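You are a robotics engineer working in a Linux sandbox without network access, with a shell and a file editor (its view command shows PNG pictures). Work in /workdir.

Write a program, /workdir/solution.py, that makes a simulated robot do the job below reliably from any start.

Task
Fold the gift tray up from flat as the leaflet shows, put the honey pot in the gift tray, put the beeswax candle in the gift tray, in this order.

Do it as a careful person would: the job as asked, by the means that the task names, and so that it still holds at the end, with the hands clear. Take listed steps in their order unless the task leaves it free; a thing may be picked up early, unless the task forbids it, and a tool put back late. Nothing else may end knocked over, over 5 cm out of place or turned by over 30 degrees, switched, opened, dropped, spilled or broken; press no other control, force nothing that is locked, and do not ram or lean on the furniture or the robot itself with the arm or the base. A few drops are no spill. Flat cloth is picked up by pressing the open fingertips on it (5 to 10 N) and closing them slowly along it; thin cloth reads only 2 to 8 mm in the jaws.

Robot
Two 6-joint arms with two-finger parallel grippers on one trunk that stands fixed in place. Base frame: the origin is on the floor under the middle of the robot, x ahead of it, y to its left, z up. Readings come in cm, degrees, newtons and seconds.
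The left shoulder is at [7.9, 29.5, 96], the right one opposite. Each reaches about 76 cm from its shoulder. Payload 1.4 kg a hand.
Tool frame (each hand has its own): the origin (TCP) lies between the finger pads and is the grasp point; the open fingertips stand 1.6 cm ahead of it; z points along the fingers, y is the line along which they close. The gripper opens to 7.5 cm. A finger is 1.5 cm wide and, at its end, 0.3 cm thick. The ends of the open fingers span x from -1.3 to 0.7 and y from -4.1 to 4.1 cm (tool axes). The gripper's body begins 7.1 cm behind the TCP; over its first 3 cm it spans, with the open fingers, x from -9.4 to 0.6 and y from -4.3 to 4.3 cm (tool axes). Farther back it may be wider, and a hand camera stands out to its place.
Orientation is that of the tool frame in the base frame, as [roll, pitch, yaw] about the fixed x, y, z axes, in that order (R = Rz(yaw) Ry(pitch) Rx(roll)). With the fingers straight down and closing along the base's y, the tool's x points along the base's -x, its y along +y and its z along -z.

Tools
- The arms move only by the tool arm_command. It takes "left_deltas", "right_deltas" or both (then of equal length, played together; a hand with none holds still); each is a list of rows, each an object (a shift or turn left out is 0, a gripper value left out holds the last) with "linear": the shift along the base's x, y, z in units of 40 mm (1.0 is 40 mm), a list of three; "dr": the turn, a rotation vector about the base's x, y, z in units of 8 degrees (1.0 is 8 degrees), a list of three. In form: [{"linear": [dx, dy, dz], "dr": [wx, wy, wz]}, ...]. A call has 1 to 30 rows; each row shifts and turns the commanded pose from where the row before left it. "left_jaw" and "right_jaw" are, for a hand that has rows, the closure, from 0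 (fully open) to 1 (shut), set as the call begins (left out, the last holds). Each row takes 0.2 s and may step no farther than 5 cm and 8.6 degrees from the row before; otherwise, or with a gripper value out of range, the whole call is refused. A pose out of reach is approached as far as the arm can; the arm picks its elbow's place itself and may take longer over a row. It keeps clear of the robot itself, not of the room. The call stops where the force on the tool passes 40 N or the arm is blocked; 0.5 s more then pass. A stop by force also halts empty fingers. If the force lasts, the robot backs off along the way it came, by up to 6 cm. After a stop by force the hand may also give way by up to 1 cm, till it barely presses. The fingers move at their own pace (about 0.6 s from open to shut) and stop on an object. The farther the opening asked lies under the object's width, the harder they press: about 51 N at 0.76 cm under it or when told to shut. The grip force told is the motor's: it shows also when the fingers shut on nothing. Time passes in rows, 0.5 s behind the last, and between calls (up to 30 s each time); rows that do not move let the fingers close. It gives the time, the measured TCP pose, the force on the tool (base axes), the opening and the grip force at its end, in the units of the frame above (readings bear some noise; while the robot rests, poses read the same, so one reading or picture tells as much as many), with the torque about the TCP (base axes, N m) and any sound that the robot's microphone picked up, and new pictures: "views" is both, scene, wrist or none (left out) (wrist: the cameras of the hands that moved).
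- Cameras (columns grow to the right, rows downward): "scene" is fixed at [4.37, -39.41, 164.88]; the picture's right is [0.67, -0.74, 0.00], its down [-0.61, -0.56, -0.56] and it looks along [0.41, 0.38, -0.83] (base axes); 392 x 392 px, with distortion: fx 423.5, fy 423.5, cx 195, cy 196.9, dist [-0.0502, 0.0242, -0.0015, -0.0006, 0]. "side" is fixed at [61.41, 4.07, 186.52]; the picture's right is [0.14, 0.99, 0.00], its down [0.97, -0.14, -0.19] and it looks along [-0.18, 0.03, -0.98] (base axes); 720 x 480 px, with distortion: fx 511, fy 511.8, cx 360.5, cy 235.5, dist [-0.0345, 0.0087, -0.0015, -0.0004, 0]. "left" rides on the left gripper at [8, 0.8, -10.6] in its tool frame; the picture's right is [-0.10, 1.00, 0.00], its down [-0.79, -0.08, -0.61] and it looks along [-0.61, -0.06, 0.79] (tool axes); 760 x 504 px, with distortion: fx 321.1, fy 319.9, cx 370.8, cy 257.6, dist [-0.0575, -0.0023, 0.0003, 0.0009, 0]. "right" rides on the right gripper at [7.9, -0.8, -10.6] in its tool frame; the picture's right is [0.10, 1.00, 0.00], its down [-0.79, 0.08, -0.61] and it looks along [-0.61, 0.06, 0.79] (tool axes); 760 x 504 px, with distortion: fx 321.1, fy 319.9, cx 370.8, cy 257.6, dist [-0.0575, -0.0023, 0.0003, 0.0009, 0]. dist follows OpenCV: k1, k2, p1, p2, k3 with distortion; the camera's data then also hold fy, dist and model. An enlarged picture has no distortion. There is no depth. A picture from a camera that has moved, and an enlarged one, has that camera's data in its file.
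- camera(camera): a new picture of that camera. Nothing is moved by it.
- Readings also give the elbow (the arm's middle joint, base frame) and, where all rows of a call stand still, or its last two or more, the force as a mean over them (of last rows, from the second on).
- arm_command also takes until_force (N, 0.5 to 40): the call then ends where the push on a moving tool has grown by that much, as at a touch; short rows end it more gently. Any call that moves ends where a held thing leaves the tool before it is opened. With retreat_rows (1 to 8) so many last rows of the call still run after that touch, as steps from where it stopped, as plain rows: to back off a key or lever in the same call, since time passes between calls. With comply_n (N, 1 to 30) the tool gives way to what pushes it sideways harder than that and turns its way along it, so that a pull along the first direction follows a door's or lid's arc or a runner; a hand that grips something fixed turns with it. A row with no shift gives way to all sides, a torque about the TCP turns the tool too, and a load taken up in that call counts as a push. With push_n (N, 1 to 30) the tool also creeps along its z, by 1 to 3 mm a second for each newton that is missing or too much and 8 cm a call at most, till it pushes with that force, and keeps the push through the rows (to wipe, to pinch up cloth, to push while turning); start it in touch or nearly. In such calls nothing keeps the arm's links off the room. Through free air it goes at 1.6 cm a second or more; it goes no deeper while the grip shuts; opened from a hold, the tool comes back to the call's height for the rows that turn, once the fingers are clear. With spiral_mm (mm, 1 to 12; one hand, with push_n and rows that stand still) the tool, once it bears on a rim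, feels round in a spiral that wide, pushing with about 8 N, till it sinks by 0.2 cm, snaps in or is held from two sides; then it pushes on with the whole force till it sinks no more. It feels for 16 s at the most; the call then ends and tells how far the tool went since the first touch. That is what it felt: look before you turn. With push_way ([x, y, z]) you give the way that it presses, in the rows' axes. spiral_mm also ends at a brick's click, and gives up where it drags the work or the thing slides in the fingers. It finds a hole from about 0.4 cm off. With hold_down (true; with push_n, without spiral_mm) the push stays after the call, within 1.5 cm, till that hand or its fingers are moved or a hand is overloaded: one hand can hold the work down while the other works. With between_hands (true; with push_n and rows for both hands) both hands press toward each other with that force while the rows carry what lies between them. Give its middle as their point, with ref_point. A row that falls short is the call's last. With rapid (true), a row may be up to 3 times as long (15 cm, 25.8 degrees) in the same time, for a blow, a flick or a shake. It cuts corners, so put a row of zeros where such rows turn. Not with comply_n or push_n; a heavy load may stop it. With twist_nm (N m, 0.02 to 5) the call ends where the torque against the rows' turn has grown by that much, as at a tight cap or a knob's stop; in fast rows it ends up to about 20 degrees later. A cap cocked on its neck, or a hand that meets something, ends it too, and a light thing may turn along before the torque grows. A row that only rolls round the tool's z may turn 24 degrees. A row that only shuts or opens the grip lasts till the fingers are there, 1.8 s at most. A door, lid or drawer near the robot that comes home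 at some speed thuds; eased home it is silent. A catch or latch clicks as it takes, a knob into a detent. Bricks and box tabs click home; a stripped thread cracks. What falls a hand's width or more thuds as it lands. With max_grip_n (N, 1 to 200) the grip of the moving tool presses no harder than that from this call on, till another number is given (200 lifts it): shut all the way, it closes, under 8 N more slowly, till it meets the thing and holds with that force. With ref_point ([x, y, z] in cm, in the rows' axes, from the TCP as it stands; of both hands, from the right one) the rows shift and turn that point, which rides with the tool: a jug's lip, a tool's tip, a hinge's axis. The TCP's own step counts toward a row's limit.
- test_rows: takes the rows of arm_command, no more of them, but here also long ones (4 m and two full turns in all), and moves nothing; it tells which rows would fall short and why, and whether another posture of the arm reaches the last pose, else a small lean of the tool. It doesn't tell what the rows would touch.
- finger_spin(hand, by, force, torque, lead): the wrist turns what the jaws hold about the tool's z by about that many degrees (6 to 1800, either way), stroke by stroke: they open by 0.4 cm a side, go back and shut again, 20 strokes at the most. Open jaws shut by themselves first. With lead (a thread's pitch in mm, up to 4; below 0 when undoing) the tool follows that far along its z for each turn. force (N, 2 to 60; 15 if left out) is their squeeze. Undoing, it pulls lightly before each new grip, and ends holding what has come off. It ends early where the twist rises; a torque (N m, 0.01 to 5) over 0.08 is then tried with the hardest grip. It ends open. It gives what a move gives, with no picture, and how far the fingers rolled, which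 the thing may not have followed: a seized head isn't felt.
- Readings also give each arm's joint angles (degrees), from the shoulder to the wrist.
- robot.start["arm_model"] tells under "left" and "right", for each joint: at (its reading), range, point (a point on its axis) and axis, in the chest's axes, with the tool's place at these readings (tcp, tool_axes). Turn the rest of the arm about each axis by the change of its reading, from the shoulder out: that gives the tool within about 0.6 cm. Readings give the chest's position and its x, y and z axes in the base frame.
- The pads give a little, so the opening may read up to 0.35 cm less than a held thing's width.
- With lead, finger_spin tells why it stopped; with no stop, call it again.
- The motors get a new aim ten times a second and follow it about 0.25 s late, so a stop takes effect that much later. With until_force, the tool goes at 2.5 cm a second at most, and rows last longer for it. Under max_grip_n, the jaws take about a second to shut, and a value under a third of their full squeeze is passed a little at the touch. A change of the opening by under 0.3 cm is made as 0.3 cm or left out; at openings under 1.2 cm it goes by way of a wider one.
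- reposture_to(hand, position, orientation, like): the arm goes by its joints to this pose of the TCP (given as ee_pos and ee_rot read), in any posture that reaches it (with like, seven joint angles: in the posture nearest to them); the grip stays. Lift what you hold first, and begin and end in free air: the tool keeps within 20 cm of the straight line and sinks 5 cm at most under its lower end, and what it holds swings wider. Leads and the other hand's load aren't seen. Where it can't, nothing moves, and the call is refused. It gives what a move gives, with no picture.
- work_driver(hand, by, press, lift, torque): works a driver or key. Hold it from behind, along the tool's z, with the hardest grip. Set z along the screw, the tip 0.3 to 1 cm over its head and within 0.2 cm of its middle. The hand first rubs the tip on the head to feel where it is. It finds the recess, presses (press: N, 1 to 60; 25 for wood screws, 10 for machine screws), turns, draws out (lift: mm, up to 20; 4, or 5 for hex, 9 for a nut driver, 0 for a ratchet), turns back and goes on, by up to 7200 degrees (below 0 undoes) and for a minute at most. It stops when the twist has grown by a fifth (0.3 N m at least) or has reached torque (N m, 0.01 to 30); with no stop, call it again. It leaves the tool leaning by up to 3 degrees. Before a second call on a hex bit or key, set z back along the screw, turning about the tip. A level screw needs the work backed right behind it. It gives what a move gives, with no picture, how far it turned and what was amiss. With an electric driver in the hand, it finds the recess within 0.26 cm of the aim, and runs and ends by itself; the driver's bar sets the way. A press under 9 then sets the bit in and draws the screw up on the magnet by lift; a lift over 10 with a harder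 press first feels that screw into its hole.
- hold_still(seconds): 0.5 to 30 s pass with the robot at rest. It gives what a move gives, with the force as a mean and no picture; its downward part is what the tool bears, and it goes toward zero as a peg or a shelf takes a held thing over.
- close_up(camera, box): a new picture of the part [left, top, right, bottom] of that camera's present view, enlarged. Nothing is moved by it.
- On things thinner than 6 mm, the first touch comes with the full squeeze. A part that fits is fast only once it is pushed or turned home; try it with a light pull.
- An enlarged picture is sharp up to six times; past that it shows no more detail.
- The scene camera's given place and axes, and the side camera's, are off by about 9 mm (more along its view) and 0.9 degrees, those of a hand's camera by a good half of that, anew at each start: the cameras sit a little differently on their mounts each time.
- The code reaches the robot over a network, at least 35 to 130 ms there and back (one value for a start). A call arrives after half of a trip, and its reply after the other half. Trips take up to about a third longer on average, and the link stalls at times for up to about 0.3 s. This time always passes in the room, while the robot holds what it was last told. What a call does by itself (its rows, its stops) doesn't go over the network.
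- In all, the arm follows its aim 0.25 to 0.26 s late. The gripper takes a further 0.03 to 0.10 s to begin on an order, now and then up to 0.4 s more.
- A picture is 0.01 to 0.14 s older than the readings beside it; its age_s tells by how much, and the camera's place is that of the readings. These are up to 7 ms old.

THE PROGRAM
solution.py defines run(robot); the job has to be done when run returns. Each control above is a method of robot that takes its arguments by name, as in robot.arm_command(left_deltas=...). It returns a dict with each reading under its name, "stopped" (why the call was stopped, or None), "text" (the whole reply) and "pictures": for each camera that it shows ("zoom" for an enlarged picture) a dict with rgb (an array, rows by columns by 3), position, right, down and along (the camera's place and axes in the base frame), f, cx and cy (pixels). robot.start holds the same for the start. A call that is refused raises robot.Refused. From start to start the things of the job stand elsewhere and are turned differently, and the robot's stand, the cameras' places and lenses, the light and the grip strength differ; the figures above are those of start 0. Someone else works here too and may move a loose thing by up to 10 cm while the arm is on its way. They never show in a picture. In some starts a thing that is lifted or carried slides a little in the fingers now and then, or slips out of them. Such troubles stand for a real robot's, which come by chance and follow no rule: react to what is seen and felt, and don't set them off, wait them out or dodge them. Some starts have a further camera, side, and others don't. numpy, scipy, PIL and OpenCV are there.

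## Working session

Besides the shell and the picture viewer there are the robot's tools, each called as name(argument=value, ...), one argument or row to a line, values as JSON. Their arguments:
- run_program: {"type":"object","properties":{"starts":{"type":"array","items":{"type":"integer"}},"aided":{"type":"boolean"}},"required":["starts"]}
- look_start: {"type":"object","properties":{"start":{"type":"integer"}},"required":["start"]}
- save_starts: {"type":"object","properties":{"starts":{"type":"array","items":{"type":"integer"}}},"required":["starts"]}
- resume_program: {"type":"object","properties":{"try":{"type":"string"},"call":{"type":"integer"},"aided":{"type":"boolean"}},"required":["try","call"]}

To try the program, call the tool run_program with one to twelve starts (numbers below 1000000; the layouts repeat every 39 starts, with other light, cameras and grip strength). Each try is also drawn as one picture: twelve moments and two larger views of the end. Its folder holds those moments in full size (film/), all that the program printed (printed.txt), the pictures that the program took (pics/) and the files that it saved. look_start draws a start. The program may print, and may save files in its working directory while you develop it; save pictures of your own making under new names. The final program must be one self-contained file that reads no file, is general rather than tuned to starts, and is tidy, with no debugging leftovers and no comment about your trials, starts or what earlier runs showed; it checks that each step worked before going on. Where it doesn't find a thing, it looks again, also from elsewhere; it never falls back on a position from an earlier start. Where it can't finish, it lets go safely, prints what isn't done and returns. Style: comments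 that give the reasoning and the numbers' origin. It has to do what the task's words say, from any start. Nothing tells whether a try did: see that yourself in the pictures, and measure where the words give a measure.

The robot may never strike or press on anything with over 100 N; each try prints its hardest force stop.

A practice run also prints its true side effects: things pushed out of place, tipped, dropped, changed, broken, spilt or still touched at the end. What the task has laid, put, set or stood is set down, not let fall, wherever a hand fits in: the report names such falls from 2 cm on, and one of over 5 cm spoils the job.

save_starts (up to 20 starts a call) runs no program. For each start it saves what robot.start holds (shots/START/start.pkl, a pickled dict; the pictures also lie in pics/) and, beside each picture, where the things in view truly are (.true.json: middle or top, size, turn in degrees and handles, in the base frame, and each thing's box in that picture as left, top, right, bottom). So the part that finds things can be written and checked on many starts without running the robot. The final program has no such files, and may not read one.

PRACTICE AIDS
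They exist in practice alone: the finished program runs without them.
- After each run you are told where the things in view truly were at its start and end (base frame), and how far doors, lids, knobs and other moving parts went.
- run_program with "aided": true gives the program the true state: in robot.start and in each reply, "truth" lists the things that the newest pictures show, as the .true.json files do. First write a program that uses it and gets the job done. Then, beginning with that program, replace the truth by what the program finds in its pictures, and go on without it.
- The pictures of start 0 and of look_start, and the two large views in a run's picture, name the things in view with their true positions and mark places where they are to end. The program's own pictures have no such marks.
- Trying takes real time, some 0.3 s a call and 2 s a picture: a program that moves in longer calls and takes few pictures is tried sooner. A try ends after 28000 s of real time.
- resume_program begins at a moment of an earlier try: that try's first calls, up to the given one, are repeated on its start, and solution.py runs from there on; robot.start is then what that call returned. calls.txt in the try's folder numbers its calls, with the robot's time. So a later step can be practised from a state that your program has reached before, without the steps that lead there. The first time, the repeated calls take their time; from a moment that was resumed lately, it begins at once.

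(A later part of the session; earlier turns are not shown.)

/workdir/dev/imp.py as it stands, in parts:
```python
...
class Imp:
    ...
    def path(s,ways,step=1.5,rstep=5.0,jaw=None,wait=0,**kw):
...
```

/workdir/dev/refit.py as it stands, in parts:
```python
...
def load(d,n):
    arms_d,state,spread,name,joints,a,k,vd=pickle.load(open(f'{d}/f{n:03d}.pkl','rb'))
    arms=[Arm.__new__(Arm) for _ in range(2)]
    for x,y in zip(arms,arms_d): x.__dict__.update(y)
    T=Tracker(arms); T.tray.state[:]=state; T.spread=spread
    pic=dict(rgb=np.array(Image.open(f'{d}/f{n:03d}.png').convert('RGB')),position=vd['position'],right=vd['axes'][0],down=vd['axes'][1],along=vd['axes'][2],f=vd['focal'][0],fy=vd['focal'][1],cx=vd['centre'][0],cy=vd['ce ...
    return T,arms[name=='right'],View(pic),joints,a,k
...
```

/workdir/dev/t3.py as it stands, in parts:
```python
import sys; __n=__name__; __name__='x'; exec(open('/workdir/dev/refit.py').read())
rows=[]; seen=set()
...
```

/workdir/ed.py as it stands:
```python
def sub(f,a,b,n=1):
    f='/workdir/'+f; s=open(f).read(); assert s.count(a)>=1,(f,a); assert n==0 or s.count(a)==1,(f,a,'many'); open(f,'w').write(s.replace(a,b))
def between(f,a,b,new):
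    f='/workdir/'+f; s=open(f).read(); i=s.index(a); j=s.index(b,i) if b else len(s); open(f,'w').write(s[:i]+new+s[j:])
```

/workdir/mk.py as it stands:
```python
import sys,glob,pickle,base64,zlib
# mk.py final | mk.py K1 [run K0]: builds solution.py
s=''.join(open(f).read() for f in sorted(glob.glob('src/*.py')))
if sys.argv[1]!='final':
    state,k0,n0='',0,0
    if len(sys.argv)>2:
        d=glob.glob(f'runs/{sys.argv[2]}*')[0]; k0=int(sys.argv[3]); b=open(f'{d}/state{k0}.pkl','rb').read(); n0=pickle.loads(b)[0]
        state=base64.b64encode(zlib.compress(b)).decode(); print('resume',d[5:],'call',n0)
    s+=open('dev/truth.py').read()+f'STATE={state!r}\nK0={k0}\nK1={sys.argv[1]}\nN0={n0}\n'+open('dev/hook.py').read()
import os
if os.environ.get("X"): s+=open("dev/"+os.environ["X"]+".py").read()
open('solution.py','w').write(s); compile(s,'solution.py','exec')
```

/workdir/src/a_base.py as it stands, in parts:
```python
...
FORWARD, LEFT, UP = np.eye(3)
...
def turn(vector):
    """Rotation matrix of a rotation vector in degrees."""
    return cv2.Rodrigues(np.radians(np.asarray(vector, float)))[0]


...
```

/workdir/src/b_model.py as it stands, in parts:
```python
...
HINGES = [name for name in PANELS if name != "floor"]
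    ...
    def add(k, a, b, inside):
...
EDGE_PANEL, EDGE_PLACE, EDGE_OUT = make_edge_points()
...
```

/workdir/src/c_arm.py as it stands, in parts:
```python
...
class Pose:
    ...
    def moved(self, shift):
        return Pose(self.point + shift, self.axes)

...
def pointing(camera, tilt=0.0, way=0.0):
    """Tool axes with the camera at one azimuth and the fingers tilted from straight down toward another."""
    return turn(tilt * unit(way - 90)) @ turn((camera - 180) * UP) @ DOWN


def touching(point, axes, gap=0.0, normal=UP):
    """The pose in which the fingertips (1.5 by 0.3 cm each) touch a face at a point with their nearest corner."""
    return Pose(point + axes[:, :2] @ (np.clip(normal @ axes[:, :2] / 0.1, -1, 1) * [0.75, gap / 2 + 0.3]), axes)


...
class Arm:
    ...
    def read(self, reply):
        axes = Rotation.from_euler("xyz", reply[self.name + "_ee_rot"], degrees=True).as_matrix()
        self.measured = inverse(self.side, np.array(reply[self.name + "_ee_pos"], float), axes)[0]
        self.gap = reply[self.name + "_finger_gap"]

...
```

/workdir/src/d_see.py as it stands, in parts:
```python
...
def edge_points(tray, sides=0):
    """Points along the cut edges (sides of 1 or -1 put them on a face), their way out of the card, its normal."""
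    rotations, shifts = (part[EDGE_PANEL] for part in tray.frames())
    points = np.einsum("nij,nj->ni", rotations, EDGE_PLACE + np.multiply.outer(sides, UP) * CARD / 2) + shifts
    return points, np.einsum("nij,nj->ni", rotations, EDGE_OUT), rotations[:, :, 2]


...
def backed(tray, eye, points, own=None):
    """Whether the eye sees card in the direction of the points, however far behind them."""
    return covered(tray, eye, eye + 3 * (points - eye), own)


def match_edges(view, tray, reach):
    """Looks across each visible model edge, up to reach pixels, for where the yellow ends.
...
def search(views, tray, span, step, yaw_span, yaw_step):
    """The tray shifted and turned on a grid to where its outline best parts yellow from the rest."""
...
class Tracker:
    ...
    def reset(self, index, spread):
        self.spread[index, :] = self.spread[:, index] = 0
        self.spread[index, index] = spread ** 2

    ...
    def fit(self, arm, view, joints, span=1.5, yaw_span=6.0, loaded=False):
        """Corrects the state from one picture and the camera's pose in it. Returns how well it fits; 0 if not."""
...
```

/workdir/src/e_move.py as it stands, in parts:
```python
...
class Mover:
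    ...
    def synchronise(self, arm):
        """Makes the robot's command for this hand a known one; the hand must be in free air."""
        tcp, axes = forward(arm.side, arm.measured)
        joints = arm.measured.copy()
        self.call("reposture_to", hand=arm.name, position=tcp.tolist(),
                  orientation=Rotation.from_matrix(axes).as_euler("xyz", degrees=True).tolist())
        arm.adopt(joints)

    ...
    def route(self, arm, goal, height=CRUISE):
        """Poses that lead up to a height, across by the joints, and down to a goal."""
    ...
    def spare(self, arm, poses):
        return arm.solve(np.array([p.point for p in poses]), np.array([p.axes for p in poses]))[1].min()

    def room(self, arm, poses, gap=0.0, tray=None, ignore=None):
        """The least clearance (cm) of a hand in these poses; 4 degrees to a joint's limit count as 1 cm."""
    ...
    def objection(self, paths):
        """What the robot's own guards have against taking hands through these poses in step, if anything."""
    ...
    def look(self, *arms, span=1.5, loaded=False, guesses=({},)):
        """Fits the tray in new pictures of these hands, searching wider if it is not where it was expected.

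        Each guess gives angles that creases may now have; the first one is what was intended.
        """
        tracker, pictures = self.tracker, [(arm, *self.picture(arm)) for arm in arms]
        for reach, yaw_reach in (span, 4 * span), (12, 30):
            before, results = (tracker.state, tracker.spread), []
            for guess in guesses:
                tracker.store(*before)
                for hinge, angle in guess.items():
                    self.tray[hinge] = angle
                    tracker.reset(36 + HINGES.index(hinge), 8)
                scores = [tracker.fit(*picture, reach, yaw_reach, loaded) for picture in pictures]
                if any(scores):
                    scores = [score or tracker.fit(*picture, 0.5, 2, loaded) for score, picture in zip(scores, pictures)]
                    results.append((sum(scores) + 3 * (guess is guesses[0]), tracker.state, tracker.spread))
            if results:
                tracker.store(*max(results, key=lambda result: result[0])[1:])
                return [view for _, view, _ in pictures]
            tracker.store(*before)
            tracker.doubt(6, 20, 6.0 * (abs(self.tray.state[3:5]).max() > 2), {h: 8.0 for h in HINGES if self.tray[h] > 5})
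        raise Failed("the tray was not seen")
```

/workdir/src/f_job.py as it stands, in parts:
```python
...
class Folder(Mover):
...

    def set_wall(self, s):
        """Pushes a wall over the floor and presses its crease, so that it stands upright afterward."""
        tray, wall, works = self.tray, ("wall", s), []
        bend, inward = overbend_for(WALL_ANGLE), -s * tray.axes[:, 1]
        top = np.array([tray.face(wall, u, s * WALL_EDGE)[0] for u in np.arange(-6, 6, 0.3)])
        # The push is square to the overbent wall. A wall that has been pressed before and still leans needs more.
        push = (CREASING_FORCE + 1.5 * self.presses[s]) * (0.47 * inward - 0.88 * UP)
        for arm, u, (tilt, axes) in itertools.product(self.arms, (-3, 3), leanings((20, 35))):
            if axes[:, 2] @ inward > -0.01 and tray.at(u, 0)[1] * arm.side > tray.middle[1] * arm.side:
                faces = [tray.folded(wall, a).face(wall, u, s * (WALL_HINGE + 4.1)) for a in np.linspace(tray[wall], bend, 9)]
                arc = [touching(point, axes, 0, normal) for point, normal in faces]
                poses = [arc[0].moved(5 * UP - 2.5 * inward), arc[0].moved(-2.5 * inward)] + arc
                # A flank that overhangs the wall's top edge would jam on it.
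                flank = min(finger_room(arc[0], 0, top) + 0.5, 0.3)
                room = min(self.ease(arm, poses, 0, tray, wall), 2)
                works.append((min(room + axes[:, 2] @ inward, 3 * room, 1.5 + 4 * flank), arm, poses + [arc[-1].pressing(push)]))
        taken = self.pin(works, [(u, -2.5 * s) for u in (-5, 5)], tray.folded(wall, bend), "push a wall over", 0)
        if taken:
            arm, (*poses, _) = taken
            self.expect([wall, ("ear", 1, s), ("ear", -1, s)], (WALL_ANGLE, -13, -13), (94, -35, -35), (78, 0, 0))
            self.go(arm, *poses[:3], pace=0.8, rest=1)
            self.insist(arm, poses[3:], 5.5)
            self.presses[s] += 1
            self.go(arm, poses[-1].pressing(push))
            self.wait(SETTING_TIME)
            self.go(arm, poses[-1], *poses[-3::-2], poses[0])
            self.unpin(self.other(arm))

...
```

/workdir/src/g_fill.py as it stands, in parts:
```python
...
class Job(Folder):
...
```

View /workdir/v.png

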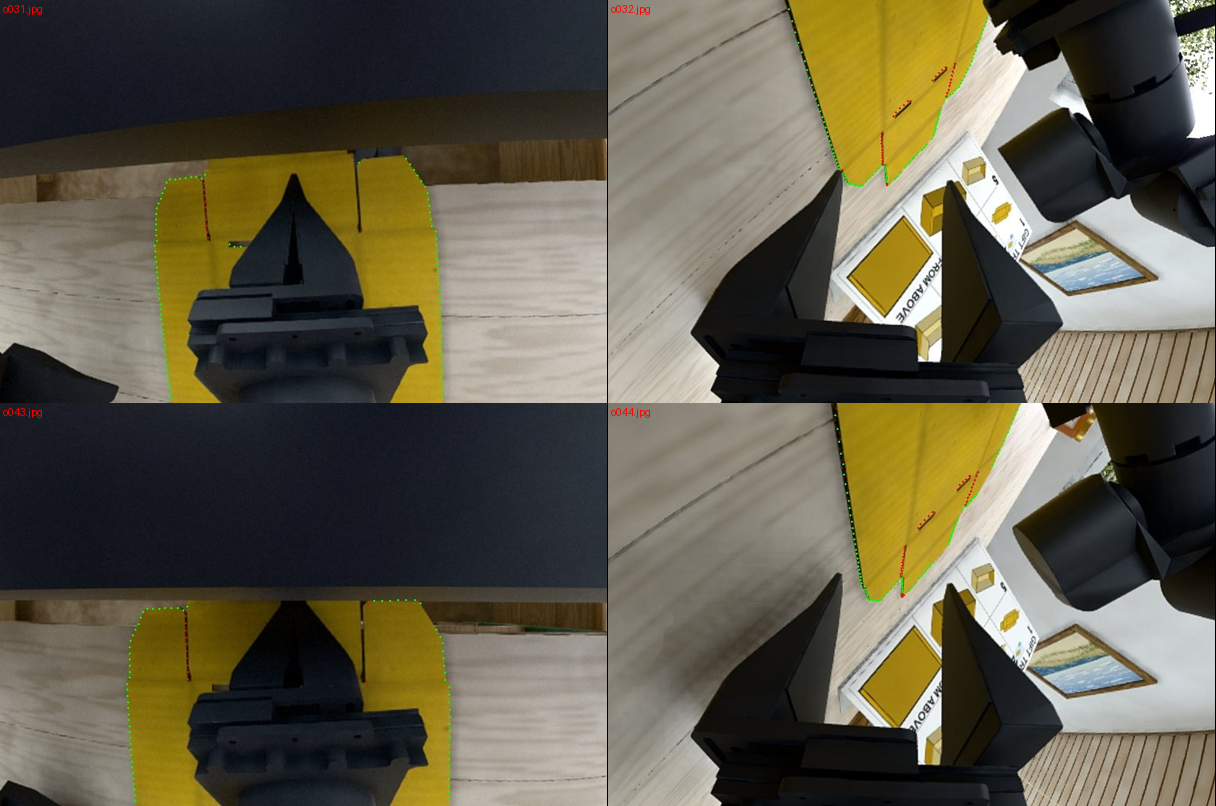

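```bash
cd /workdir && cat > /tmp/s.py <<'P'
import sys,re
for d in sys.argv[1:]:
    on=False
    for l in open(f'/workdir/runs/{d}/out.txt'):
        if l.startswith('>>>'):
            on='first_wall' in l
            if on: print('\n'+d,last[-40:].strip(),end=' ')
        if l.startswith('<<<'): last=l.split(' W')[0].split(' E')[0].split(' O')[0][4:]+' T'+l.split('| T')[1].split(' W')[0].split(' E')[0].split(' O')[0].split('edge')[0]+l[l.rfind('edge')+4:]; last=last.replace('\n','')
        if not on: continue
        if 'choose' in l: print(l[l.find('),')+2:].strip()[:4],l.strip()[-24:],end='\n     ')
        m=re.search(r'<lambda>:\d+ . ([-\d.]+),([-\d.]+),([-\d.]+) off ([-\d.]+),([-\d.]+),([-\d.]+)',l)
        if m: g=list(map(float,m.groups())); print('%.1f>(%.1f,%.1f)'%(g[2],g[0]+g[3],g[2]+g[5]),end=' ')
        if 'FAILED' in l: print('FAILED',end='')
print()
P
python3 /tmp/s.py 050_start16 050_start2 050_start19 050_start0 049_start24 049_start13
```

```text
050_start16 ,-0.0) y1.9 T (30.0,-1.1,0.1) y3.0  18.7 2.6]  l cam177 tilt38 way-168
     -0.0>(15.7,1.0) -0.9>(15.7,0.9) -1.7>(15.8,1.0) -2.5>(15.7,1.0) -3.2>(15.7,1.1) -4.0>(15.7,1.1) FAILED
050_start16 ,-0.0) y1.9 T (30.1,-1.1,0.0) y3.0  18.7 1.9]  r cam-177 tilt38 way168
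     0.2>(16.1,1.0) -0.3>(16.2,1.0) -0.8>(16.2,1.0) -1.3>(16.2,1.0) -1.8>(16.2,1.1) -2.3>(16.2,1.1) FAILED
050_start16 ,-0.0) y1.5 T (30.0,-1.1,0.0) y2.0  18.7 1.2]  r cam-178 tilt30 way168
     0.3>(16.7,0.8) -0.1>(16.5,0.6) -0.2>(16.5,0.6) -0.4>(16.4,0.6) -0.7>(16.4,0.5) -0.9>(16.4,0.5) FAILED
050_start16 .4,0.0) y0.5 T (29.7,-1.2,0.1) y1.0 18.7 1.9]  r cam-177 tilt38 way168
     0.2>(16.2,0.9) -0.3>(16.3,0.9) -0.8>(16.3,0.9) -1.3>(16.4,0.9) -1.8>(16.4,0.9) -2.3>(16.4,1.0) FAILED
050_start16 ,-0.0) y0.2 T (29.7,-1.2,0.0) y1.0  18.7 1.9]  r cam-177 tilt38 way168
     0.2>(16.1,0.8) -0.3>(16.1,0.9) -0.8>(16.1,0.9) -1.3>(16.2,0.9) -1.8>(16.2,1.0) -2.4>(16.2,0.9) FAILED
050_start16 ,-0.0) y0.2 T (29.7,-1.1,0.0) y1.0  18.7 1.2]  r cam-178 tilt30 way168
     0.3>(16.7,0.7) -0.1>(16.7,0.6) 
050_start2 5,-0.0) y0.5 T (31.2,-1.0,0.1) y0.0 17.2 1.9]  r cam-177 tilt38 way168
     0.3>(14.5,0.8) -0.2>(14.5,0.8) -0.6>(14.6,0.9) -1.1>(14.5,0.9) -1.6>(14.5,0.9) -2.0>(14.5,1.0) FAILED
050_start2 5,-0.0) y0.1 T (31.2,-1.0,0.0) y0.0 17.2 1.9]  r cam-177 tilt38 way168
     0.2>(14.4,0.8) -0.4>(14.5,0.8) -0.9>(14.5,0.8) -1.4>(14.5,0.8) -2.0>(14.5,0.8) -2.5>(14.4,0.9) FAILED
050_start2 5,-0.0) y0.1 T (31.2,-1.0,0.1) y0.0 17.2 1.2]  r cam-178 tilt30 way168
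     0.4>(15.4,0.7) 0.1>(15.3,0.6) -0.2>(15.3,0.6) -0.5>(15.2,0.4) 
050_start19 4,0.0) y1.4 T (31.9,-1.3,0.0) y1.0  16.4 1.2]  r cam-177 tilt38 way168
     0.5>(14.6,0.8) 0.2>(14.7,0.8) -0.1>(14.7,0.8) -0.4>(14.6,0.9) -0.8>(14.7,0.7) -1.1>(14.7,0.8) FAILED
050_start19 4,-0.0) y1.0 T (31.8,-1.2,0.0) y0.0 16.4 1.9]  r cam-177 tilt38 way168
     0.2>(13.9,0.7) -0.4>(14.0,0.7) -0.9>(14.0,0.8) -1.5>(14.0,0.7) -2.0>(13.9,0.8) -2.6>(13.9,0.8) FAILED
050_start19 4,-0.0) y0.8 T (31.8,-1.2,0.1) y0.0 16.4 1.2]  r cam-178 tilt30 way168
     0.4>(14.6,0.7) 0.1>(14.4,0.6) -0.2>(14.3,0.5) 
050_start0 4.1,0.0) y2.5 T (37.2,3.9,0.1) y2.0 27.8 2.6]  r cam-180 tilt15 way168
     -0.4>(24.5,-0.1) 
049_start24 ,-0.0) y-0.4 T (41.9,0.7,0.1) y1.0  33.5 2.6]  r cam-180 tilt15 way180
     -0.4>(29.9,0.1) -0.8>(30.0,-0.3) 
049_start13 .1,-0.0) y1.5 T (37.4,2.1,0.1) y1.0 27.2 2.6]  r cam-180 tilt15 way180
     -0.4>(23.7,-0.1) 
```

```bash
cd /workdir && cat dev/probe.py; sed -n '/=== step 17 /,/=== step 18 /p' runs/050_start16/out.txt | cut -c1-150 | head -40
```

```text
import pickle
def run(robot):
    for k in range(8):
        r=robot.arm_command(left_deltas=[{'linear':[0,-0.15,0]}],views='wrist' if k%3==0 else None) if k%3==0 else robot.arm_command(left_deltas=[{'linear':[0,-0.15,0]}])
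        print(r['left_ee_pos'],r['left_ee_rot'],r['left_force'],r['stopped'])
=== step 17 call 390 t537
>>> fold_ear [-1, 1]
   choose fold an ear 480 best 2.8 took 2.8 [] r cam-124 tilt13 way-105 l cam176 tilt28 way-135
392 t542 pin:1417 r 28.7,-10.0,7.1 off -0.3,-0.2,-0.7 1° gap 5.02
392 t542 pin:1417 l 36.4,13.3,8.1 off -0.4,0.1,0.0 0° gap 0.0
394 fit197 l ok 216/236 m12 (34.8,2.1,0.0) y89.5 W85/85 E85/-5/85/-14 O0/-2/2/-1/1/2
394 fit198 r ok 117/132 m4 (34.9,2.1,0.0) y89.5 W85/85 E85/-6/85/-14 O0/-2/2/0/0/2
395 t545 press:877 l 36.3,13.4,1.4 off -0.2,0.0,0.1 0° gap 0.0
396 t548 press:880 l 36.3,13.4,0.6 off 0.3,0.3,-0.0 2° gap 0.0 F [  0.   0. -11.]
397 fit199 r ok 122/133 m1 (35.0,2.2,0.0) y89.2 W85/85 E85/-6/85/-14 O0/-2/2/0/0/2
398 t551 fold_ear:1478 r 30.2,-9.7,2.8 off 0.1,0.1,-0.1 0° gap 5.02
399 t552 fold_ear:1479 r 30.2,-9.7,2.8 off -0.1,-0.0,-0.2 1° gap 0.21
400 t558 swing:1229 r 31.1,-3.2,2.5 off -0.3,-0.3,0.4 1° gap 0.21
402 t566 swing:1229 r 32.8,-6.4,2.6 off -0.3,-0.2,0.1 1° gap 0.21
403 t567 let_go:1246 r 32.8,-6.4,2.6 off -0.0,0.1,-0.2 0° gap 3.01
404 t568 let_go:1247 r 33.8,-6.5,7.0 off 0.1,0.4,-0.6 1° gap 3.01
405 t570 unpin:1427 l 36.5,13.6,8.1 off -0.0,-0.0,-0.1 0° gap 0.0
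406 t573 review:1144 l 34.0,16.3,20.6 off -0.1,0.2,0.1 0° gap 0.0
406 t573 review:1144 r 34.0,-11.9,20.6 off 0.1,-0.2,-0.2 0° gap 3.01
408 fit200 l ok 226/261 m1 (35.0,2.0,-0.0) y89.4 W86/84 E85/90/84/-14 O0/-2/2/0/0/2 | T (34.1,2.2,0.1) y90.0 W86/87 E86/86/85/-12 O0/0/0/0/1/0
408 fit201 r ok 257/265 m4 (34.9,2.0,0.0) y89.2 W86/85 E85/85/85/-14 O0/-1/2/0/0/2
408 fit202 l ok 233/269 m1 (35.0,2.0,-0.0) y89.4 W86/84 E85/66/84/-13 O0/-2/2/0/0/2
408 fit203 r ok 256/265 m11 (35.0,2.1,0.0) y89.2 W85/85 E85/85/85/-14 O0/-1/2/0/0/2
408 fit204 l ok 228/258 m1 (35.0,2.0,-0.0) y89.4 W86/84 E85/43/84/-14 O0/-2/2/0/0/2
408 fit205 r ok 245/270 m3 (34.9,2.1,0.0) y89.2 W86/85 E85/43/85/-14 O0/-1/2/0/0/2
408 fit206 l ok 231/263 m1 (34.9,2.0,-0.0) y89.4 W86/84 E85/22/84/-13 O0/-2/2/0/0/2
408 fit207 r ok 245/270 m3 (34.9,2.1,0.0) y89.2 W86/85 E85/22/85/-14 O0/-1/2/0/0/2
408 fit208 l ok 229/249 m1 (35.0,2.0,-0.0) y89.5 W86/84 E85/-2/84/-13 O0/-2/2/0/0/2
408 fit209 r ok 254/270 m4 (34.9,2.1,0.0) y89.1 W85/85 E85/-3/85/-14 O0/-1/2/0/0/2
   notice h [45.  39.7] T[43.7, 39.5, 77.2] b [ 42.3 -23.1] T[41.6, -22.6, 76.7] 0.0s
<<< (34.9,2.1,0.0) y89.1 W85/85 E85/-3/85/-14 O0/-1/2/0/0/2 | T (34.1,2.2,0.1) y90.0 W86/87 E86/86/85/-12 O0/0/0/0/1/0 edge 18.4
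=== step 18 call 408 t573
```

```bash
cd /workdir && python3 - <<'P'
from PIL import Image
ims=[Image.open(f'runs/050_start16/o{n}.jpg').crop((200,0,560,250)).resize((648,450),Image.LANCZOS) for n in (200,201,208,209)]
m=Image.new('RGB',(1296,900))
for k,i in enumerate(ims): m.paste(i,((k%2)*648,(k//2)*450))
m.save('v.png')
P
```

```text
(no output)
```

View /workdir/v.png

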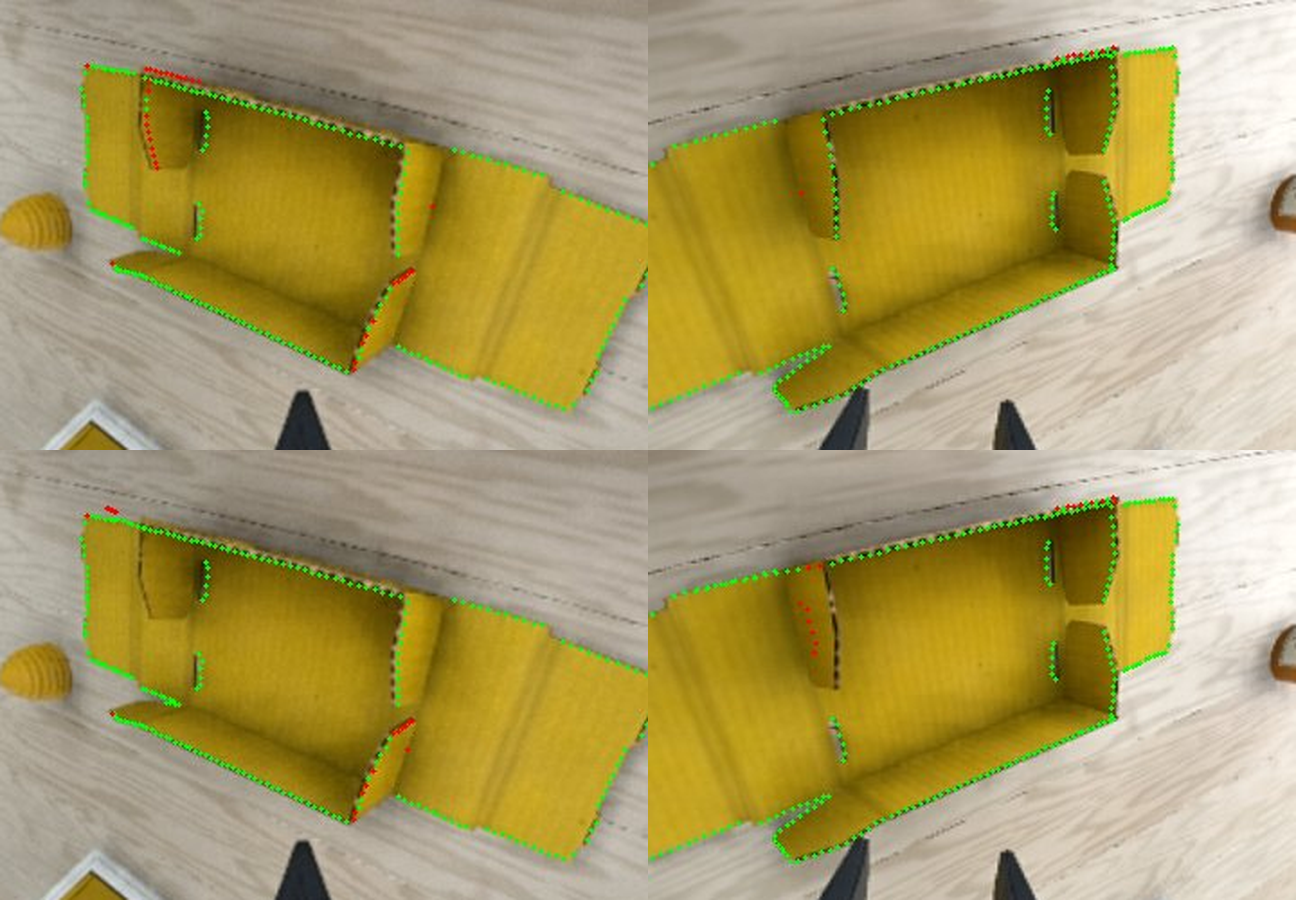

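```bash
cd /workdir && cat > /tmp/m.py <<'P'
import re,glob,collections
res=collections.defaultdict(list)
for f in sorted(glob.glob('/workdir/runs/049_*/out.txt')+glob.glob('/workdir/runs/050_*/out.txt')):
    fits=[]
    for l in open(f):
        if l.startswith('>>>'): step=l[4:].strip(); fits=[]; failed=''
        if l.startswith('FAILED'): failed='F'
        if ' review:' in l: fits=[]
        m=re.match(r'(\d+) fit(\d+) (.) (ok|BAD) (\d+)/(\d+) m\d+ (.*?)(\||$)',l)
        if m: fits.append((m[3],m[4]=='ok',int(m[5]),int(m[6]),m[7]))
        if l.startswith('<<<') and len(fits)>2 and step.split()[0] in('fold_ear','raise_end','first_wall','second_wall'):
            G=[];i=0
            while i+1<len(fits):
                a,b=fits[i:i+2]; i+=2
                if (a[1] or b[1]) and not (a[1] and b[1]): i+=1
                G.append((sum((x[2]-x[3]/2)*x[1] for x in (a,b)),np:=[int(v) for v in re.findall(r'-?\d+',b[4][b[4].find(' W'):])]))
            d=[round(G[0][0]-g[0]) for g in G[1:] if len(g[1])!=len(G[0][1]) or max(abs(x-y) for x,y in zip(g[1],G[0][1]))>12]
            res[step.split()[0]].append(failed+str(min(d) if d else '-'))
for k,v in res.items(): print(k,*v)
P
python3 /tmp/m.py
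```

```text
first_wall 54 56 59 54 56 54 54
second_wall F-23 48 62 52 57 F60
fold_ear 11 16 8 9 21 F12 12 -4 F2 10 16 14 -4 F-8 F-4 F-8 F-7 F-8 18 10 -4 F8 13 18 6 8 12
raise_end - - - - - - - - -
```

```bash
cd /workdir && cat > dev/ears.py <<'P'
__name__='x'; exec(open('/workdir/dev/refit.py').read())
import re
out=[]
files=sorted(glob.glob('/workdir/runs/049_*/out.txt')+glob.glob('/workdir/runs/050_*/out.txt'))[int(sys.argv[1])::2]
for f in files:
    d=os.path.dirname(f); fits=[]; seen=set()
    for l in open(f):
        if l.startswith('>>>'): step=l[4:].strip(); fits=[]
        if ' review:' in l: fits=[]
        m=re.match(r'(\d+) fit(\d+) ',l)
        if m: fits.append(int(m[2]))
        if l.startswith('<<<') and step.split()[0] in('fold_ear','set_wall'):
            T=l.split('| T')[1]; W=re.search(r'W(\S+)',T)[1].split('/'); E=re.search(r'E(\S+)',T)[1].split('/')
            if '?' in E+W or min(map(int,W))<80: continue
            E=list(map(int,E)); key=tuple(e>40 for e in E)
            if key in seen: continue
            seen.add(key); ears=[h for h in HINGES if h[0]=='ear']
            for ear,true in zip(ears,E):
                rec={}
                for a in (-10,45,88):
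                    T0,_,_,_,_,_=load(d,fits[0]); info=[]
                    for h,e in zip(ears,E): T0.tray[h]=e
                    T0.tray[ear]=a; T0.reset(36+HINGES.index(ear),8)
                    for n in fits[:2]:
                        _,arm,view,joints,aa,k=load(d,n); arm=T0.arms[arm.name=='right']; T0.fit(arm,view,joints,*aa,**k)
                        us,fo,px,nm,sd=match_edges(view,T0.tray,3); pts,outw,_=edge_points(T0.tray,sd)
                        bk=backed(T0.tray,view.position,pts+0.3*outw,EDGE_PANEL)
                        info.append((us,fo,px,bk,EDGE_PANEL==1+HINGES.index(ear)))
                    rec[a]=(T0.tray[ear],info)
                out.append((d[-11:],ear,true,rec))
pickle.dump(out,open(f'/tmp/ears{sys.argv[1]}.pkl','wb'))
P
time (python3 dev/ears.py 0 & python3 dev/ears.py 1; wait)
cat > /tmp/e.py <<'P'
import pickle,numpy as np
D=pickle.load(open('/tmp/ears0.pkl','rb'))+pickle.load(open('/tmp/ears1.pkl','rb'))
def uniq(px,fo,r=2.5):
    p=px[fo]; d=np.linalg.norm(p[:,None]-p,axis=-1); return (1/(d<r).sum(1))
def s0(us,fo,px,bk,me): return fo.sum()-us.sum()/2
def s1(us,fo,px,bk,me): return (fo.sum()-(us&~fo&~bk).sum()-0.3*(us&~fo&bk).sum())/2
def s2(us,fo,px,bk,me): return (len({tuple(x) for x in (px[fo]/3).astype(int)})-(us&~fo).sum())/2
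def s3(us,fo,px,bk,me): return (len({tuple(x) for x in (px[fo]/3).astype(int)})-(us&~fo&~bk).sum()-0.3*(us&~fo&bk).sum())/2
def s4(us,fo,px,bk,me): return (fo.sum()+(fo&bk).sum()-(us&~fo).sum())/2
for f in (s0,s1,s2,s3,s4):
    up,dn=[],[]
    for d,ear,true,rec in D:
        S={a:sum(f(*i) for i in info) for a,(fit,info) in rec.items()}
        good=[S[a] for a in S if abs(rec[a][0]-true)<15]; bad=[S[a] for a in S if abs(rec[a][0]-true)>=15]
        if not good: print('no good',d,ear,true,{a:round(rec[a][0]) for a in S}); continue
        (up if true>40 else dn).append((S[88] if true>40 else max(good))-(max(bad) if true>40 else S[88]))
    print(f.__name__,'folded',np.percentile(up,[0,10,50]).round(),len(up),'unfolded',np.percentile(dn,[0,10,50]).round(),len(dn))
P
python3 /tmp/e.py
```

```text
s0 folded [-4.  7. 12.] 46 unfolded [14. 15. 32.] 54
s1 folded [-1.  7. 11.] 46 unfolded [ 6.  8. 25.] 54
s2 folded [-2.  8. 12.] 46 unfolded [13. 15. 28.] 54
s3 folded [ 1.  8. 11.] 46 unfolded [ 5.  7. 21.] 54
s4 folded [-3. 10. 17.] 46 unfolded [14. 18. 30.] 54
real	1m44.392s
user	3m26.545s
sys	0m1.165s
```

```bash
cd /workdir && python3 - <<'P'
exec(open('/workdir/ed.py').read())
sub('src/e_move.py','''                    results.append((sum(scores) + 3 * (guess is guesses[0]), tracker.state, tracker.spread))''','''                    # Card in front of card shows few edges, so what was intended has a head start of 10 points.
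                    results.append((sum(scores) + 10 * (guess is guesses[0]), tracker.state, tracker.spread))''')
P
cat > dev/probe2.py <<'P'

def run(robot):
    j=Job(robot); arm=j.arms[0]; j.synchronise(arm)
    ROOT=np.array([[x,y,-8.8] for x in (-9.4,0.6) for y in (-4.3,4.3)]+[[10.4,0,-13.5]])
    for cam in (180,150,120,90,60):
        for tilt,way in [(0,180)]+list(itertools.product((15,30,45),(180,210,150))):
            axes=pointing(cam,tilt,way); least=None; why=''
            for x in np.arange(20,12.4,-1.0):
                touch=touching(np.array([x,3,74.3]),axes); poses=[touch.moved([3.5,0,3]),touch,touch.moved(-1.2*UP)]
                try: why=j.objection({arm:j.route(arm,poses[0])[:-1]+poses})
                except Failed as e: why=str(e)
                if why: break
                least=x
            n=turn(-8*LEFT)@UP; clear=((touch.point+ROOT@axes.T-[x,3,74.3])@n).min()
            print(cam,tilt,way,'x',least,'clear %.1f'%clear,'spare %.0f'%j.spare(arm,poses),'room %.1f'%j.room(arm,poses),'R' if 'cannot reach' in why else why[why.find('('):][:34])
P
X=probe2 python3 mk.py final
```

```text
(no output)
```

run_program(
  starts=[23],
  aided=true,
)

```text
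start 23: the program ran to its end; ended at 9 s after 111 calls; force stops 0; side effects: none; picture: runs/051_start23/film.png
truly, at the start (base frame, cm): gift tray middle [33.9, 12.4, 74.1], turned -83.0 degrees; honey pot middle [43.3, 40.4, 77.2], turned -102.0 degrees; gift tray inside top [34.3, 12.5, 74.3], turned -83.0 degrees; beeswax candle middle [45.0, -23.7, 76.7], turned -67.0 degrees; gift tray left inner wall middle [31.9, 29.7, 74.1], turned to -0.0 degrees (shut 90.0, open 0.0); gift tray left wall top middle [32.3, 26.8, 74.1], turned to -0.0 degrees (shut 90.0, open 0.0); gift tray left outer wall middle [32.6, 23.8, 74.1], turned to 0.0 degrees (shut 90.0, open 0.0); gift tray right inner wall middle [35.9, -4.9, 74.1], turned to -0.0 degrees (shut 90.0, open 0.0); gift tray left front ear middle [24.6, 22.4, 74.1], turned to -0.0 degrees (shut 90.0, open 0.0); gift tray left back ear middle [40.8, 24.2, 74.1], turned to 0.0 degrees (shut 90.0, open 0.0); gift tray right wall top middle [35.6, -2.0, 74.1], turned to -0.0 degrees (shut 90.0, open 0.0)
truly, at the end (base frame, cm): gift tray middle [33.9, 12.4, 74.1], turned -83.0 degrees; honey pot middle [43.3, 40.4, 77.2], turned -102.0 degrees; gift tray inside top [34.3, 12.5, 74.3], turned -83.0 degrees; beeswax candle middle [45.0, -23.7, 76.7], turned -67.0 degrees; gift tray left inner wall middle [31.9, 29.7, 74.1], turned to -0.0 degrees (shut 90.0, open 0.0); gift tray left wall top middle [32.3, 26.8, 74.1], turned to -0.0 degrees (shut 90.0, open 0.0); gift tray left outer wall middle [32.6, 23.8, 74.1], turned to 0.0 degrees (shut 90.0, open 0.0); gift tray right inner wall middle [35.9, -4.9, 74.1], turned to -0.0 degrees (shut 90.0, open 0.0); gift tray left front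 ear middle [24.6, 22.4, 74.1], turned to -0.0 degrees (shut 90.0, open 0.0); gift tray left back ear middle [40.8, 24.2, 74.1], turned to 0.0 degrees (shut 90.0, open 0.0); gift tray right wall top middle [35.6, -2.0, 74.1], turned to -0.0 degrees (shut 90.0, open 0.0)
truly, parts that move: gift tray left inner wall turns from 90 (shut) to 0 (open) degrees: -0 at the start, -0 to -0 on the way, -0 at the end; gift tray left wall top turns from 90 (shut) to 0 (open) degrees: -0 at the start, -0 to -0 on the way, -0 at the end; gift tray left outer wall turns from 90 (shut) to 0 (open) degrees: 0 at the start, 0 to 0 on the way, 0 at the end; gift tray right inner wall turns from 90 (shut) to 0 (open) degrees: -0 at the start, -0 to -0 on the way, -0 at the end; gift tray left front ear turns from 90 (shut) to 0 (open) degrees: -0 at the start, -0 to -0 on the way, -0 at the end; gift tray left back ear turns from 90 (shut) to 0 (open) degrees: 0 at the start, 0 to 0 on the way, 0 at the end; gift tray right wall top turns from 90 (shut) to 0 (open) degrees: -0 at the start, -0 to -0 on the way, -0 at the end
13 room 1.5 (row 8: the arm would meet the rob
150 45 210 x 18.0 clear -1.1 spare 37 room 1.4 (row 8: the arm would meet the rob
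150 45 150 x None clear -1.7 spare -12 room -3.1 R
120 0 180 x None clear 7.5 spare 49 room -0.4 (row 9: the arm would meet the rob
120 15 180 x None clear 5.1 spare 37 room 2.1 (row 9: the arm would meet the rob
120 15 210 x None clear 6.0 spare 46 room 1.6 (row 9: the arm would meet the rob
120 15 150 x None clear 4.7 spare 30 room 2.3 (row 9: the arm would meet the rob
120 30 180 x 20.0 clear 2.1 spare 24 room 4.7 (row 8: the arm would meet the rob
120 30 210 x 20.0 clear 4.0 spare 42 room 3.4 (row 8: the arm would meet the rob
120 30 150 x 20.0 clear 1.4 spare 12 room 3.0 (row 9: the arm would meet the rob
120 45 180 x 19.0 clear -0.9 spare 9 room 2.1 (row 8: the arm would meet the rob
120 45 210 x 19.0 clear 1.6 spare 35 room 3.2 (row 8: the arm would meet the rob
120 45 150 x None clear -2.0 spare -13 room -3.4 R
90 0 180 x None clear 8.1 spare 49 room -0.8 (row 9: the arm would meet the rob
90 15 180 x None clear 6.5 spare 37 room 1.8 (row 9: the arm would meet the rob
90 15 210 x None clear 6.7 spare 47 room 1.5 (row 9: the arm would meet the rob
90 15 150 x None clear 5.6 spare 31 room 1.4 (row 9: the arm would meet the rob
90 30 180 x 20.0 clear 4.5 spare 24 room 3.8 (row 9: the arm would meet the rob
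90 30 210 x None clear 4.8 spare 41 room 4.3 (row 9: the arm would meet the rob
90 30 150 x None clear 2.7 spare 11 room 2.8 (row 10: the arm would meet the ro
90 45 180 x 19.0 clear 2.1 spare 9 room 2.2 (row 9: the arm would meet the rob
90 45 210 x 19.0 clear 2.6 spare 35 room 5.0 (row 8: the arm would meet the rob
90 45 150 x None clear -0.3 spare -12 room -3.0 R
60 0 180 x None clear 8.2 spare 51 room -2.0 (row 8: the arm would meet the rob
60 15 180 x None clear 6.8 spare 39 room -0.2 (row 8: the arm would meet the rob
60 15 210 x None clear 7.2 spare 49 room -0.6 (row 8: the arm would meet the rob
60 15 150 x None clear 6.6 spare 32 room -0.3 (row 8: the arm would meet the rob
60 30 180 x None clear 4.8 spare 24 room 3.0 (row 9: the arm would meet the rob
60 30 210 x None clear 5.6 spare 43 room 2.2 (row 8: the arm would meet the rob
60 30 150 x None clear 4.6 spare 12 room 2.3 (row 9: the arm would meet the rob
60 45 180 x 20.0 clear 2.6 spare 8 room 2.0 (row 10: the arm would meet the ro
60 45 210 x None clear 2.2 spare 33 room 3.1 (row 9: the arm would meet the rob
60 45 150 x None clear 2.2 spare -10 room -2.5 R
```

```bash
cd /workdir && head -24 runs/051_start23/printed.txt | cut -c1-70; python3 - <<'P'
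import pickle,glob
d=pickle.load(open('/workdir/shots/23/start.pkl','rb'))
print([k for k in d if 'chest' in k or 'arm' in k],d['chest position'],d['left_elbow'])
import numpy as np
print(np.load('/workdir/layouts.npy')[[2,5,16,19,23,25,26]].round(1))
P
```

```text
180 0 180 x None clear 7.4 spare 51 room -0.4 (row 10: the arm would m
180 15 180 x 17.0 clear 4.7 spare 43 room 1.5 (row 9: the arm would me
180 15 210 x 18.0 clear 4.5 spare 51 room 1.2 (row 8: the arm would me
180 15 150 x 18.0 clear 4.5 spare 35 room 1.2 (row 9: the arm would me
180 30 180 x 16.0 clear 1.6 spare 32 room 2.4 (row 8: the arm would me
180 30 210 x 16.0 clear 1.3 spare 50 room 1.8 (row 8: the arm would me
180 30 150 x 16.0 clear 1.3 spare 20 room 1.8 (row 8: the arm would me
180 45 180 x 15.0 clear -1.6 spare 19 room 0.8 (row 7: the arm would m
180 45 210 x 16.0 clear -2.1 spare 43 room 1.4 (row 7: the arm would m
180 45 150 x None clear -2.1 spare -9 room -2.3 R
150 0 180 x None clear 7.3 spare 49 room -0.4 (row 9: the arm would me
150 15 180 x 20.0 clear 4.4 spare 38 room 1.2 (row 9: the arm would me
150 15 210 x None clear 4.9 spare 47 room 0.4 (row 9: the arm would me
150 15 150 x 20.0 clear 4.6 spare 32 room 1.5 (row 9: the arm would me
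150 30 180 x 18.0 clear 1.1 spare 27 room 1.9 (row 8: the arm would me
150 30 210 x 20.0 clear 2.0 spare 43 room 0.8 (row 9: the arm would me
150 30 150 x 18.0 clear 1.5 spare 15 room 2.4 (row 9: the arm would me
150 45 180 x 17.0 clear -2.3 spare 13 room 1.5 (row 8: the arm would m
150 45 210 x 18.0 clear -1.1 spare 37 room 1.4 (row 8: the arm would m
150 45 150 x None clear -1.7 spare -12 room -3.1 R
120 0 180 x None clear 7.5 spare 49 room -0.4 (row 9: the arm would me
120 15 180 x None clear 5.1 spare 37 room 2.1 (row 9: the arm would me
120 15 210 x None clear 6.0 spare 46 room 1.6 (row 9: the arm would me
120 15 150 x None clear 4.7 spare 30 room 2.3 (row 9: the arm would me
['chest position', 'chest axes', 'arm_model'] [-0.0, -0.01, 96.0] [13.61, 39.2, 120.5]
[[  2.   13.5  20.4   6.9  75.   31.9  44.2  27.6 -25.5  69.7   9.4]
 [  5.   19.2  13.   11.4 113.   20.5  35.5  20.6 -23.2  58.7   6.2]
 [ 16.   17.8  21.5   3.5  82.   26.   39.5  23.8 -22.6  62.1   8.4]
 [ 19.   17.2  18.2  -4.9  42.   24.   34.   27.4 -33.6  67.6   0.2]
 [ 23.   16.5  17.4  12.4  97.   26.8  40.4  28.5 -23.7  64.1   8.4]
 [ 25.   17.2  20.6   3.3  58.   24.5  35.5  21.5 -29.1  64.6   3.2]
 [ 26.   19.2  18.2   0.   90.   25.2  38.1  22.6 -25.   63.1   6.6]]
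```

```bash
cd /workdir && sed -n '/=== step 6 /,/=== step 7 /p' runs/050_start16/out.txt | grep -v BAD | cut -c1-150 | sed -E 's/ E[-0-9/]+//g' | sed -n '3,30p'; ./sum.sh 050 2 | cut -c1-170 | head -12;  sed -n '/second_wall/,/=== step/p' runs/050_start2/out.txt | grep -v 'fit' | cut -c1-150 | head -34
```

```text
   choose seesaw the blank 240 best 3.7 took 3.7 [('wall', 1), 1.2] l cam-166 tilt56 way-70 r cam-178 tilt30 way168
129 t156 first_wall:1313 l 34.3,10.3,6.2 off -0.4,0.1,-0.4 2° gap 5.5
129 t156 first_wall:1313 r 20.4,-5.9,3.7 off -0.3,-0.1,-0.1 1° gap 0.0
131 fit63 l ok 125/157 m3 (30.9,-1.3,-0.0) y1.6 O0/-1/2/1/-1/0
131 fit64 r ok 103/118 m10 (30.8,-1.3,0.0) y1.4 O1/-1/2/2/-1/0
132 t159 first_wall:1316 l 34.3,10.3,3.2 off 0.0,0.1,-0.2 0° gap 5.5
132 t159 first_wall:1316 r 16.9,-5.9,0.7 off -0.1,-0.2,0.2 1° gap 0.0
133 t160 <lambda>:1319 r 16.9,-5.9,0.3 off -0.2,-0.1,0.5 1° gap 0.0
135 fit65 r ok 39/46 m9 (30.1,-0.8,1.0) l-4,0 y0.6 W-1/-1 O1/-1/2/2/-1/0 | T (29.8,-1.2,0.1) y1.0 O0/0/0/-3/0/0
135 fit66 l ok 102/139 m3 (30.2,-1.1,0.4) l0,1 y0.8 W-1/-1 O0/-1/2/2/-1/0
136 t162 <lambda>:1319 r 16.9,-5.9,-0.1 off -0.4,-0.1,0.7 2° gap 0.0
138 fit67 r ok 36/49 m1 (30.0,-1.0,1.9) l-1,-5 y0.5 W-1/-1 O0/-1/2/2/-1/0 | T (29.7,-1.2,1.3) l5,0 y1.0 O0/0/0/-5/0/0
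138 fit68 l ok 79/122 m1 (30.1,-1.1,1.6) l0,-5 y0.8 W-2/-1 O-1/-1/3/2/-1/0
139 t164 <lambda>:1319 r 16.9,-5.9,-0.2 off -0.4,-0.0,0.8 2° gap 0.0
141 fit69 r ok 36/47 m3 (30.0,-1.2,1.6) l0,-4 y0.2 W-1/-2 O-1/-1/3/2/-1/0 | T (29.7,-1.2,1.2) l4,0 y1.0 O0/0/0/-7/0/0
141 fit70 l ok 78/121 m1 (30.0,-1.1,1.5) l0,-3 y0.7 W-2/-2 O0/-1/2/2/-1/0
142 t165 <lambda>:1319 r 16.9,-5.9,-0.4 off -0.5,0.0,1.0 2° gap 0.0
144 fit71 r ok 36/37 m3 (30.0,-1.2,1.5) l0,-3 y0.7 W-2/-2 O0/-1/2/2/-1/0 | T (29.7,-1.2,1.1) l3,0 y1.0 O0/0/0/-8/0/0
144 fit72 l ok 71/115 m1 (30.1,-1.2,1.4) l0,-3 y0.8 W-2/-2 O0/-1/3/2/-1/0
145 t167 <lambda>:1319 r 16.8,-5.9,-0.7 off -0.4,0.1,1.2 2° gap 0.0
147 fit73 r ok 36/51 m3 (30.0,-1.2,1.5) l0,-3 y0.5 W-3/-3 O0/-1/3/2/-1/0 | T (29.7,-1.2,1.0) l2,0 y1.0 O0/0/0/-9/0/0
147 fit74 l ok 75/120 m1 (30.0,-1.1,1.4) l0,-2 y0.8 W-2/-2 O-1/-1/3/2/-1/0
148 t168 <lambda>:1319 r 16.8,-5.9,-0.9 off -0.4,0.1,1.4 3° gap 0.0
150 fit75 r ok 37/49 m4 (30.0,-1.2,1.4) l0,-2 y0.3 W-2/-3 O-1/-1/3/2/-1/0 | T (29.7,-1.2,0.9) l2,0 y1.0 O0/0/0/-10/0/0
150 fit76 l ok 69/113 m1 (30.1,-1.1,1.3) l0,-2 y0.8 W-1/-3 O-1/0/4/2/-1/0
FAILED the blank did not tip up first_wall:1318 scoop:1281
151 t170 back_off:1694 l 34.2,10.3,3.3 off 0.2,-0.2,0.4 2° gap 7.49
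153 t175 back_off:1702 l 33.6,26.0,14.0 off 0.1,0.1,-0.3 1° gap 7.5
## 050_start2
0@0 survey  (33.6,7.5) y75.9
1@14 slide  (31.8,2.9) y50.3
2@28 slide  (30.0,1.6) y31.5
3@43 slide  (31.0,-0.5) y0.5
4@61 first_wall  **the blank did not tip up first_wall:1318 scoop:1281**  |
5@94 first_wall  **the blank did not tip up first_wall:1318 scoop:1281**  |
6@127 first_wall   W63/1 | W64/1
7@158 second_wall -1 [right hand out of reach, approached as far as the arm can=r] **a move ended early (right hand out of reach, approached as far as the arm can) second
8@194 turn_across  (32.4,0.4) y44.7 W62/62 | W62/64
9@207 turn_across  (35.0,2.0) y89.7 W60/62 | W62/64
10@220 set_wall 1  W86/62 E-11/-7/1/1 | W86/64 E-10/-10/1/1
>>> second_wall [-1]
   choose tip the blank up 120 best 2.1 took 2.1 [] r cam153 tilt60 way53 l cam167 tilt52 way-111
160 t189 second_wall:1344 r 33.4,-13.5,6.3 off -0.6,-0.3,-0.5 2° gap 5.49
160 t189 second_wall:1344 l 34.5,6.8,6.1 off -0.2,-0.2,0.1 0° gap 3.01
163 t191 second_wall:1348 r 33.3,-13.6,3.3 off 0.0,-0.1,-0.2 1° gap 5.49
164 t193 take:1327 l 33.1,4.7,2.2 off -0.0,0.2,-0.0 0° gap 3.01
165 t194 take:1328 l 33.1,4.7,2.2 off 0.0,0.0,-0.0 0° gap 0.21
166 t196 tip:1353 l 33.2,5.1,2.0 off -0.0,-0.1,0.0 0° gap 0.21
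167 t197 tip:1353 l 33.2,5.4,1.8 off -0.2,0.0,0.1 1° gap 0.21
170 t200 scoop:1273 r 33.0,-8.8,3.3 off 0.1,-0.1,-0.2 1° gap 5.49
171 t201 second_wall:1359 l 33.1,4.7,2.2 off -0.0,-0.2,0.1 2° gap 0.21
172 t203 let_go:1246 l 33.1,4.7,2.2 off 0.0,-0.0,-0.1 0° gap 3.01
173 t204 let_go:1247 l 34.4,6.7,6.1 off 0.0,-0.1,-0.4 0° gap 3.01
174 t206 second_wall:1362 l 30.0,12.3,20.6 off 0.1,-0.1,0.1 1° gap 3.01
175 t208 stand_up:1286 r 33.0,-8.8,3.3 off 0.5,-0.0,0.2 1° gap 0.21
177 t210 stand_up:1290 l 30.0,19.7,30.3 off 0.5,0.0,-0.3 1° gap 3.01
178 t214 swing:1229 r 33.5,-5.1,3.0 off 0.2,0.9,0.3 2° gap 0.21
180 t221 swing:1229 r 33.5,-7.6,3.0 off 0.1,-0.2,0.5 0° gap 0.19
181 t223 let_go:1246 r 33.5,-7.6,3.0 off 0.3,0.0,0.7 1° gap 3.01
   !! 182 ["right hand out of reach, approached as far as the arm can=row 3 (row 3: the arm would meet the robot's body; short by 1.1 cm and 0.0 degre
182 t224 let_go:1247 r 32.4,-8.4,4.6 off 0.0,0.0,0.0 0° gap 3.01
FAILED a move ended early (right hand out of reach, approached as far as the arm can) second_wall:1363 stand_up:1291 crease:1237 let_go:1247
183 t226 back_off:1694 l 30.0,19.7,30.3 off -0.0,0.1,-0.1 0° gap 5.01
184 t227 back_off:1694 r 32.4,-8.4,4.6 off -0.2,-0.1,-0.1 1° gap 4.99
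186 t230 back_off:1702 l 30.0,26.0,32.7 off -0.2,-0.2,0.1 1° gap 5.01
   test right (row 1: the arm would meet the robot's body; short by 3.5 cm and 1.0 d
189 t234 back_off:1702 r 32.2,-26.0,14.0 off -0.8,-0.3,-0.3 2° gap 4.99
192 t239 review:1144 l 30.0,13.4,20.6 off -0.1,0.5,-0.4 1° gap 5.01
192 t239 review:1144 r 30.0,-14.9,20.6 off -0.3,0.0,-0.4 1° gap 4.99
   notice h? [44.9 45.5] T[45.4, 44.2, 77.2] b [ 40.7 -25.2] T[41.1, -25.5, 76.7] 0.0s
<<< (29.8,-1.3,-0.0) y0.2 W63/64 E2/1/1/0 O-1/0/2/1/-3/0 | T (30.4,-1.8,0.0) y0.0 W63/65 E0/0/1/1 O0/0/0/0/-1/0 edge 17.2
=== step 8 call 194 t239
```

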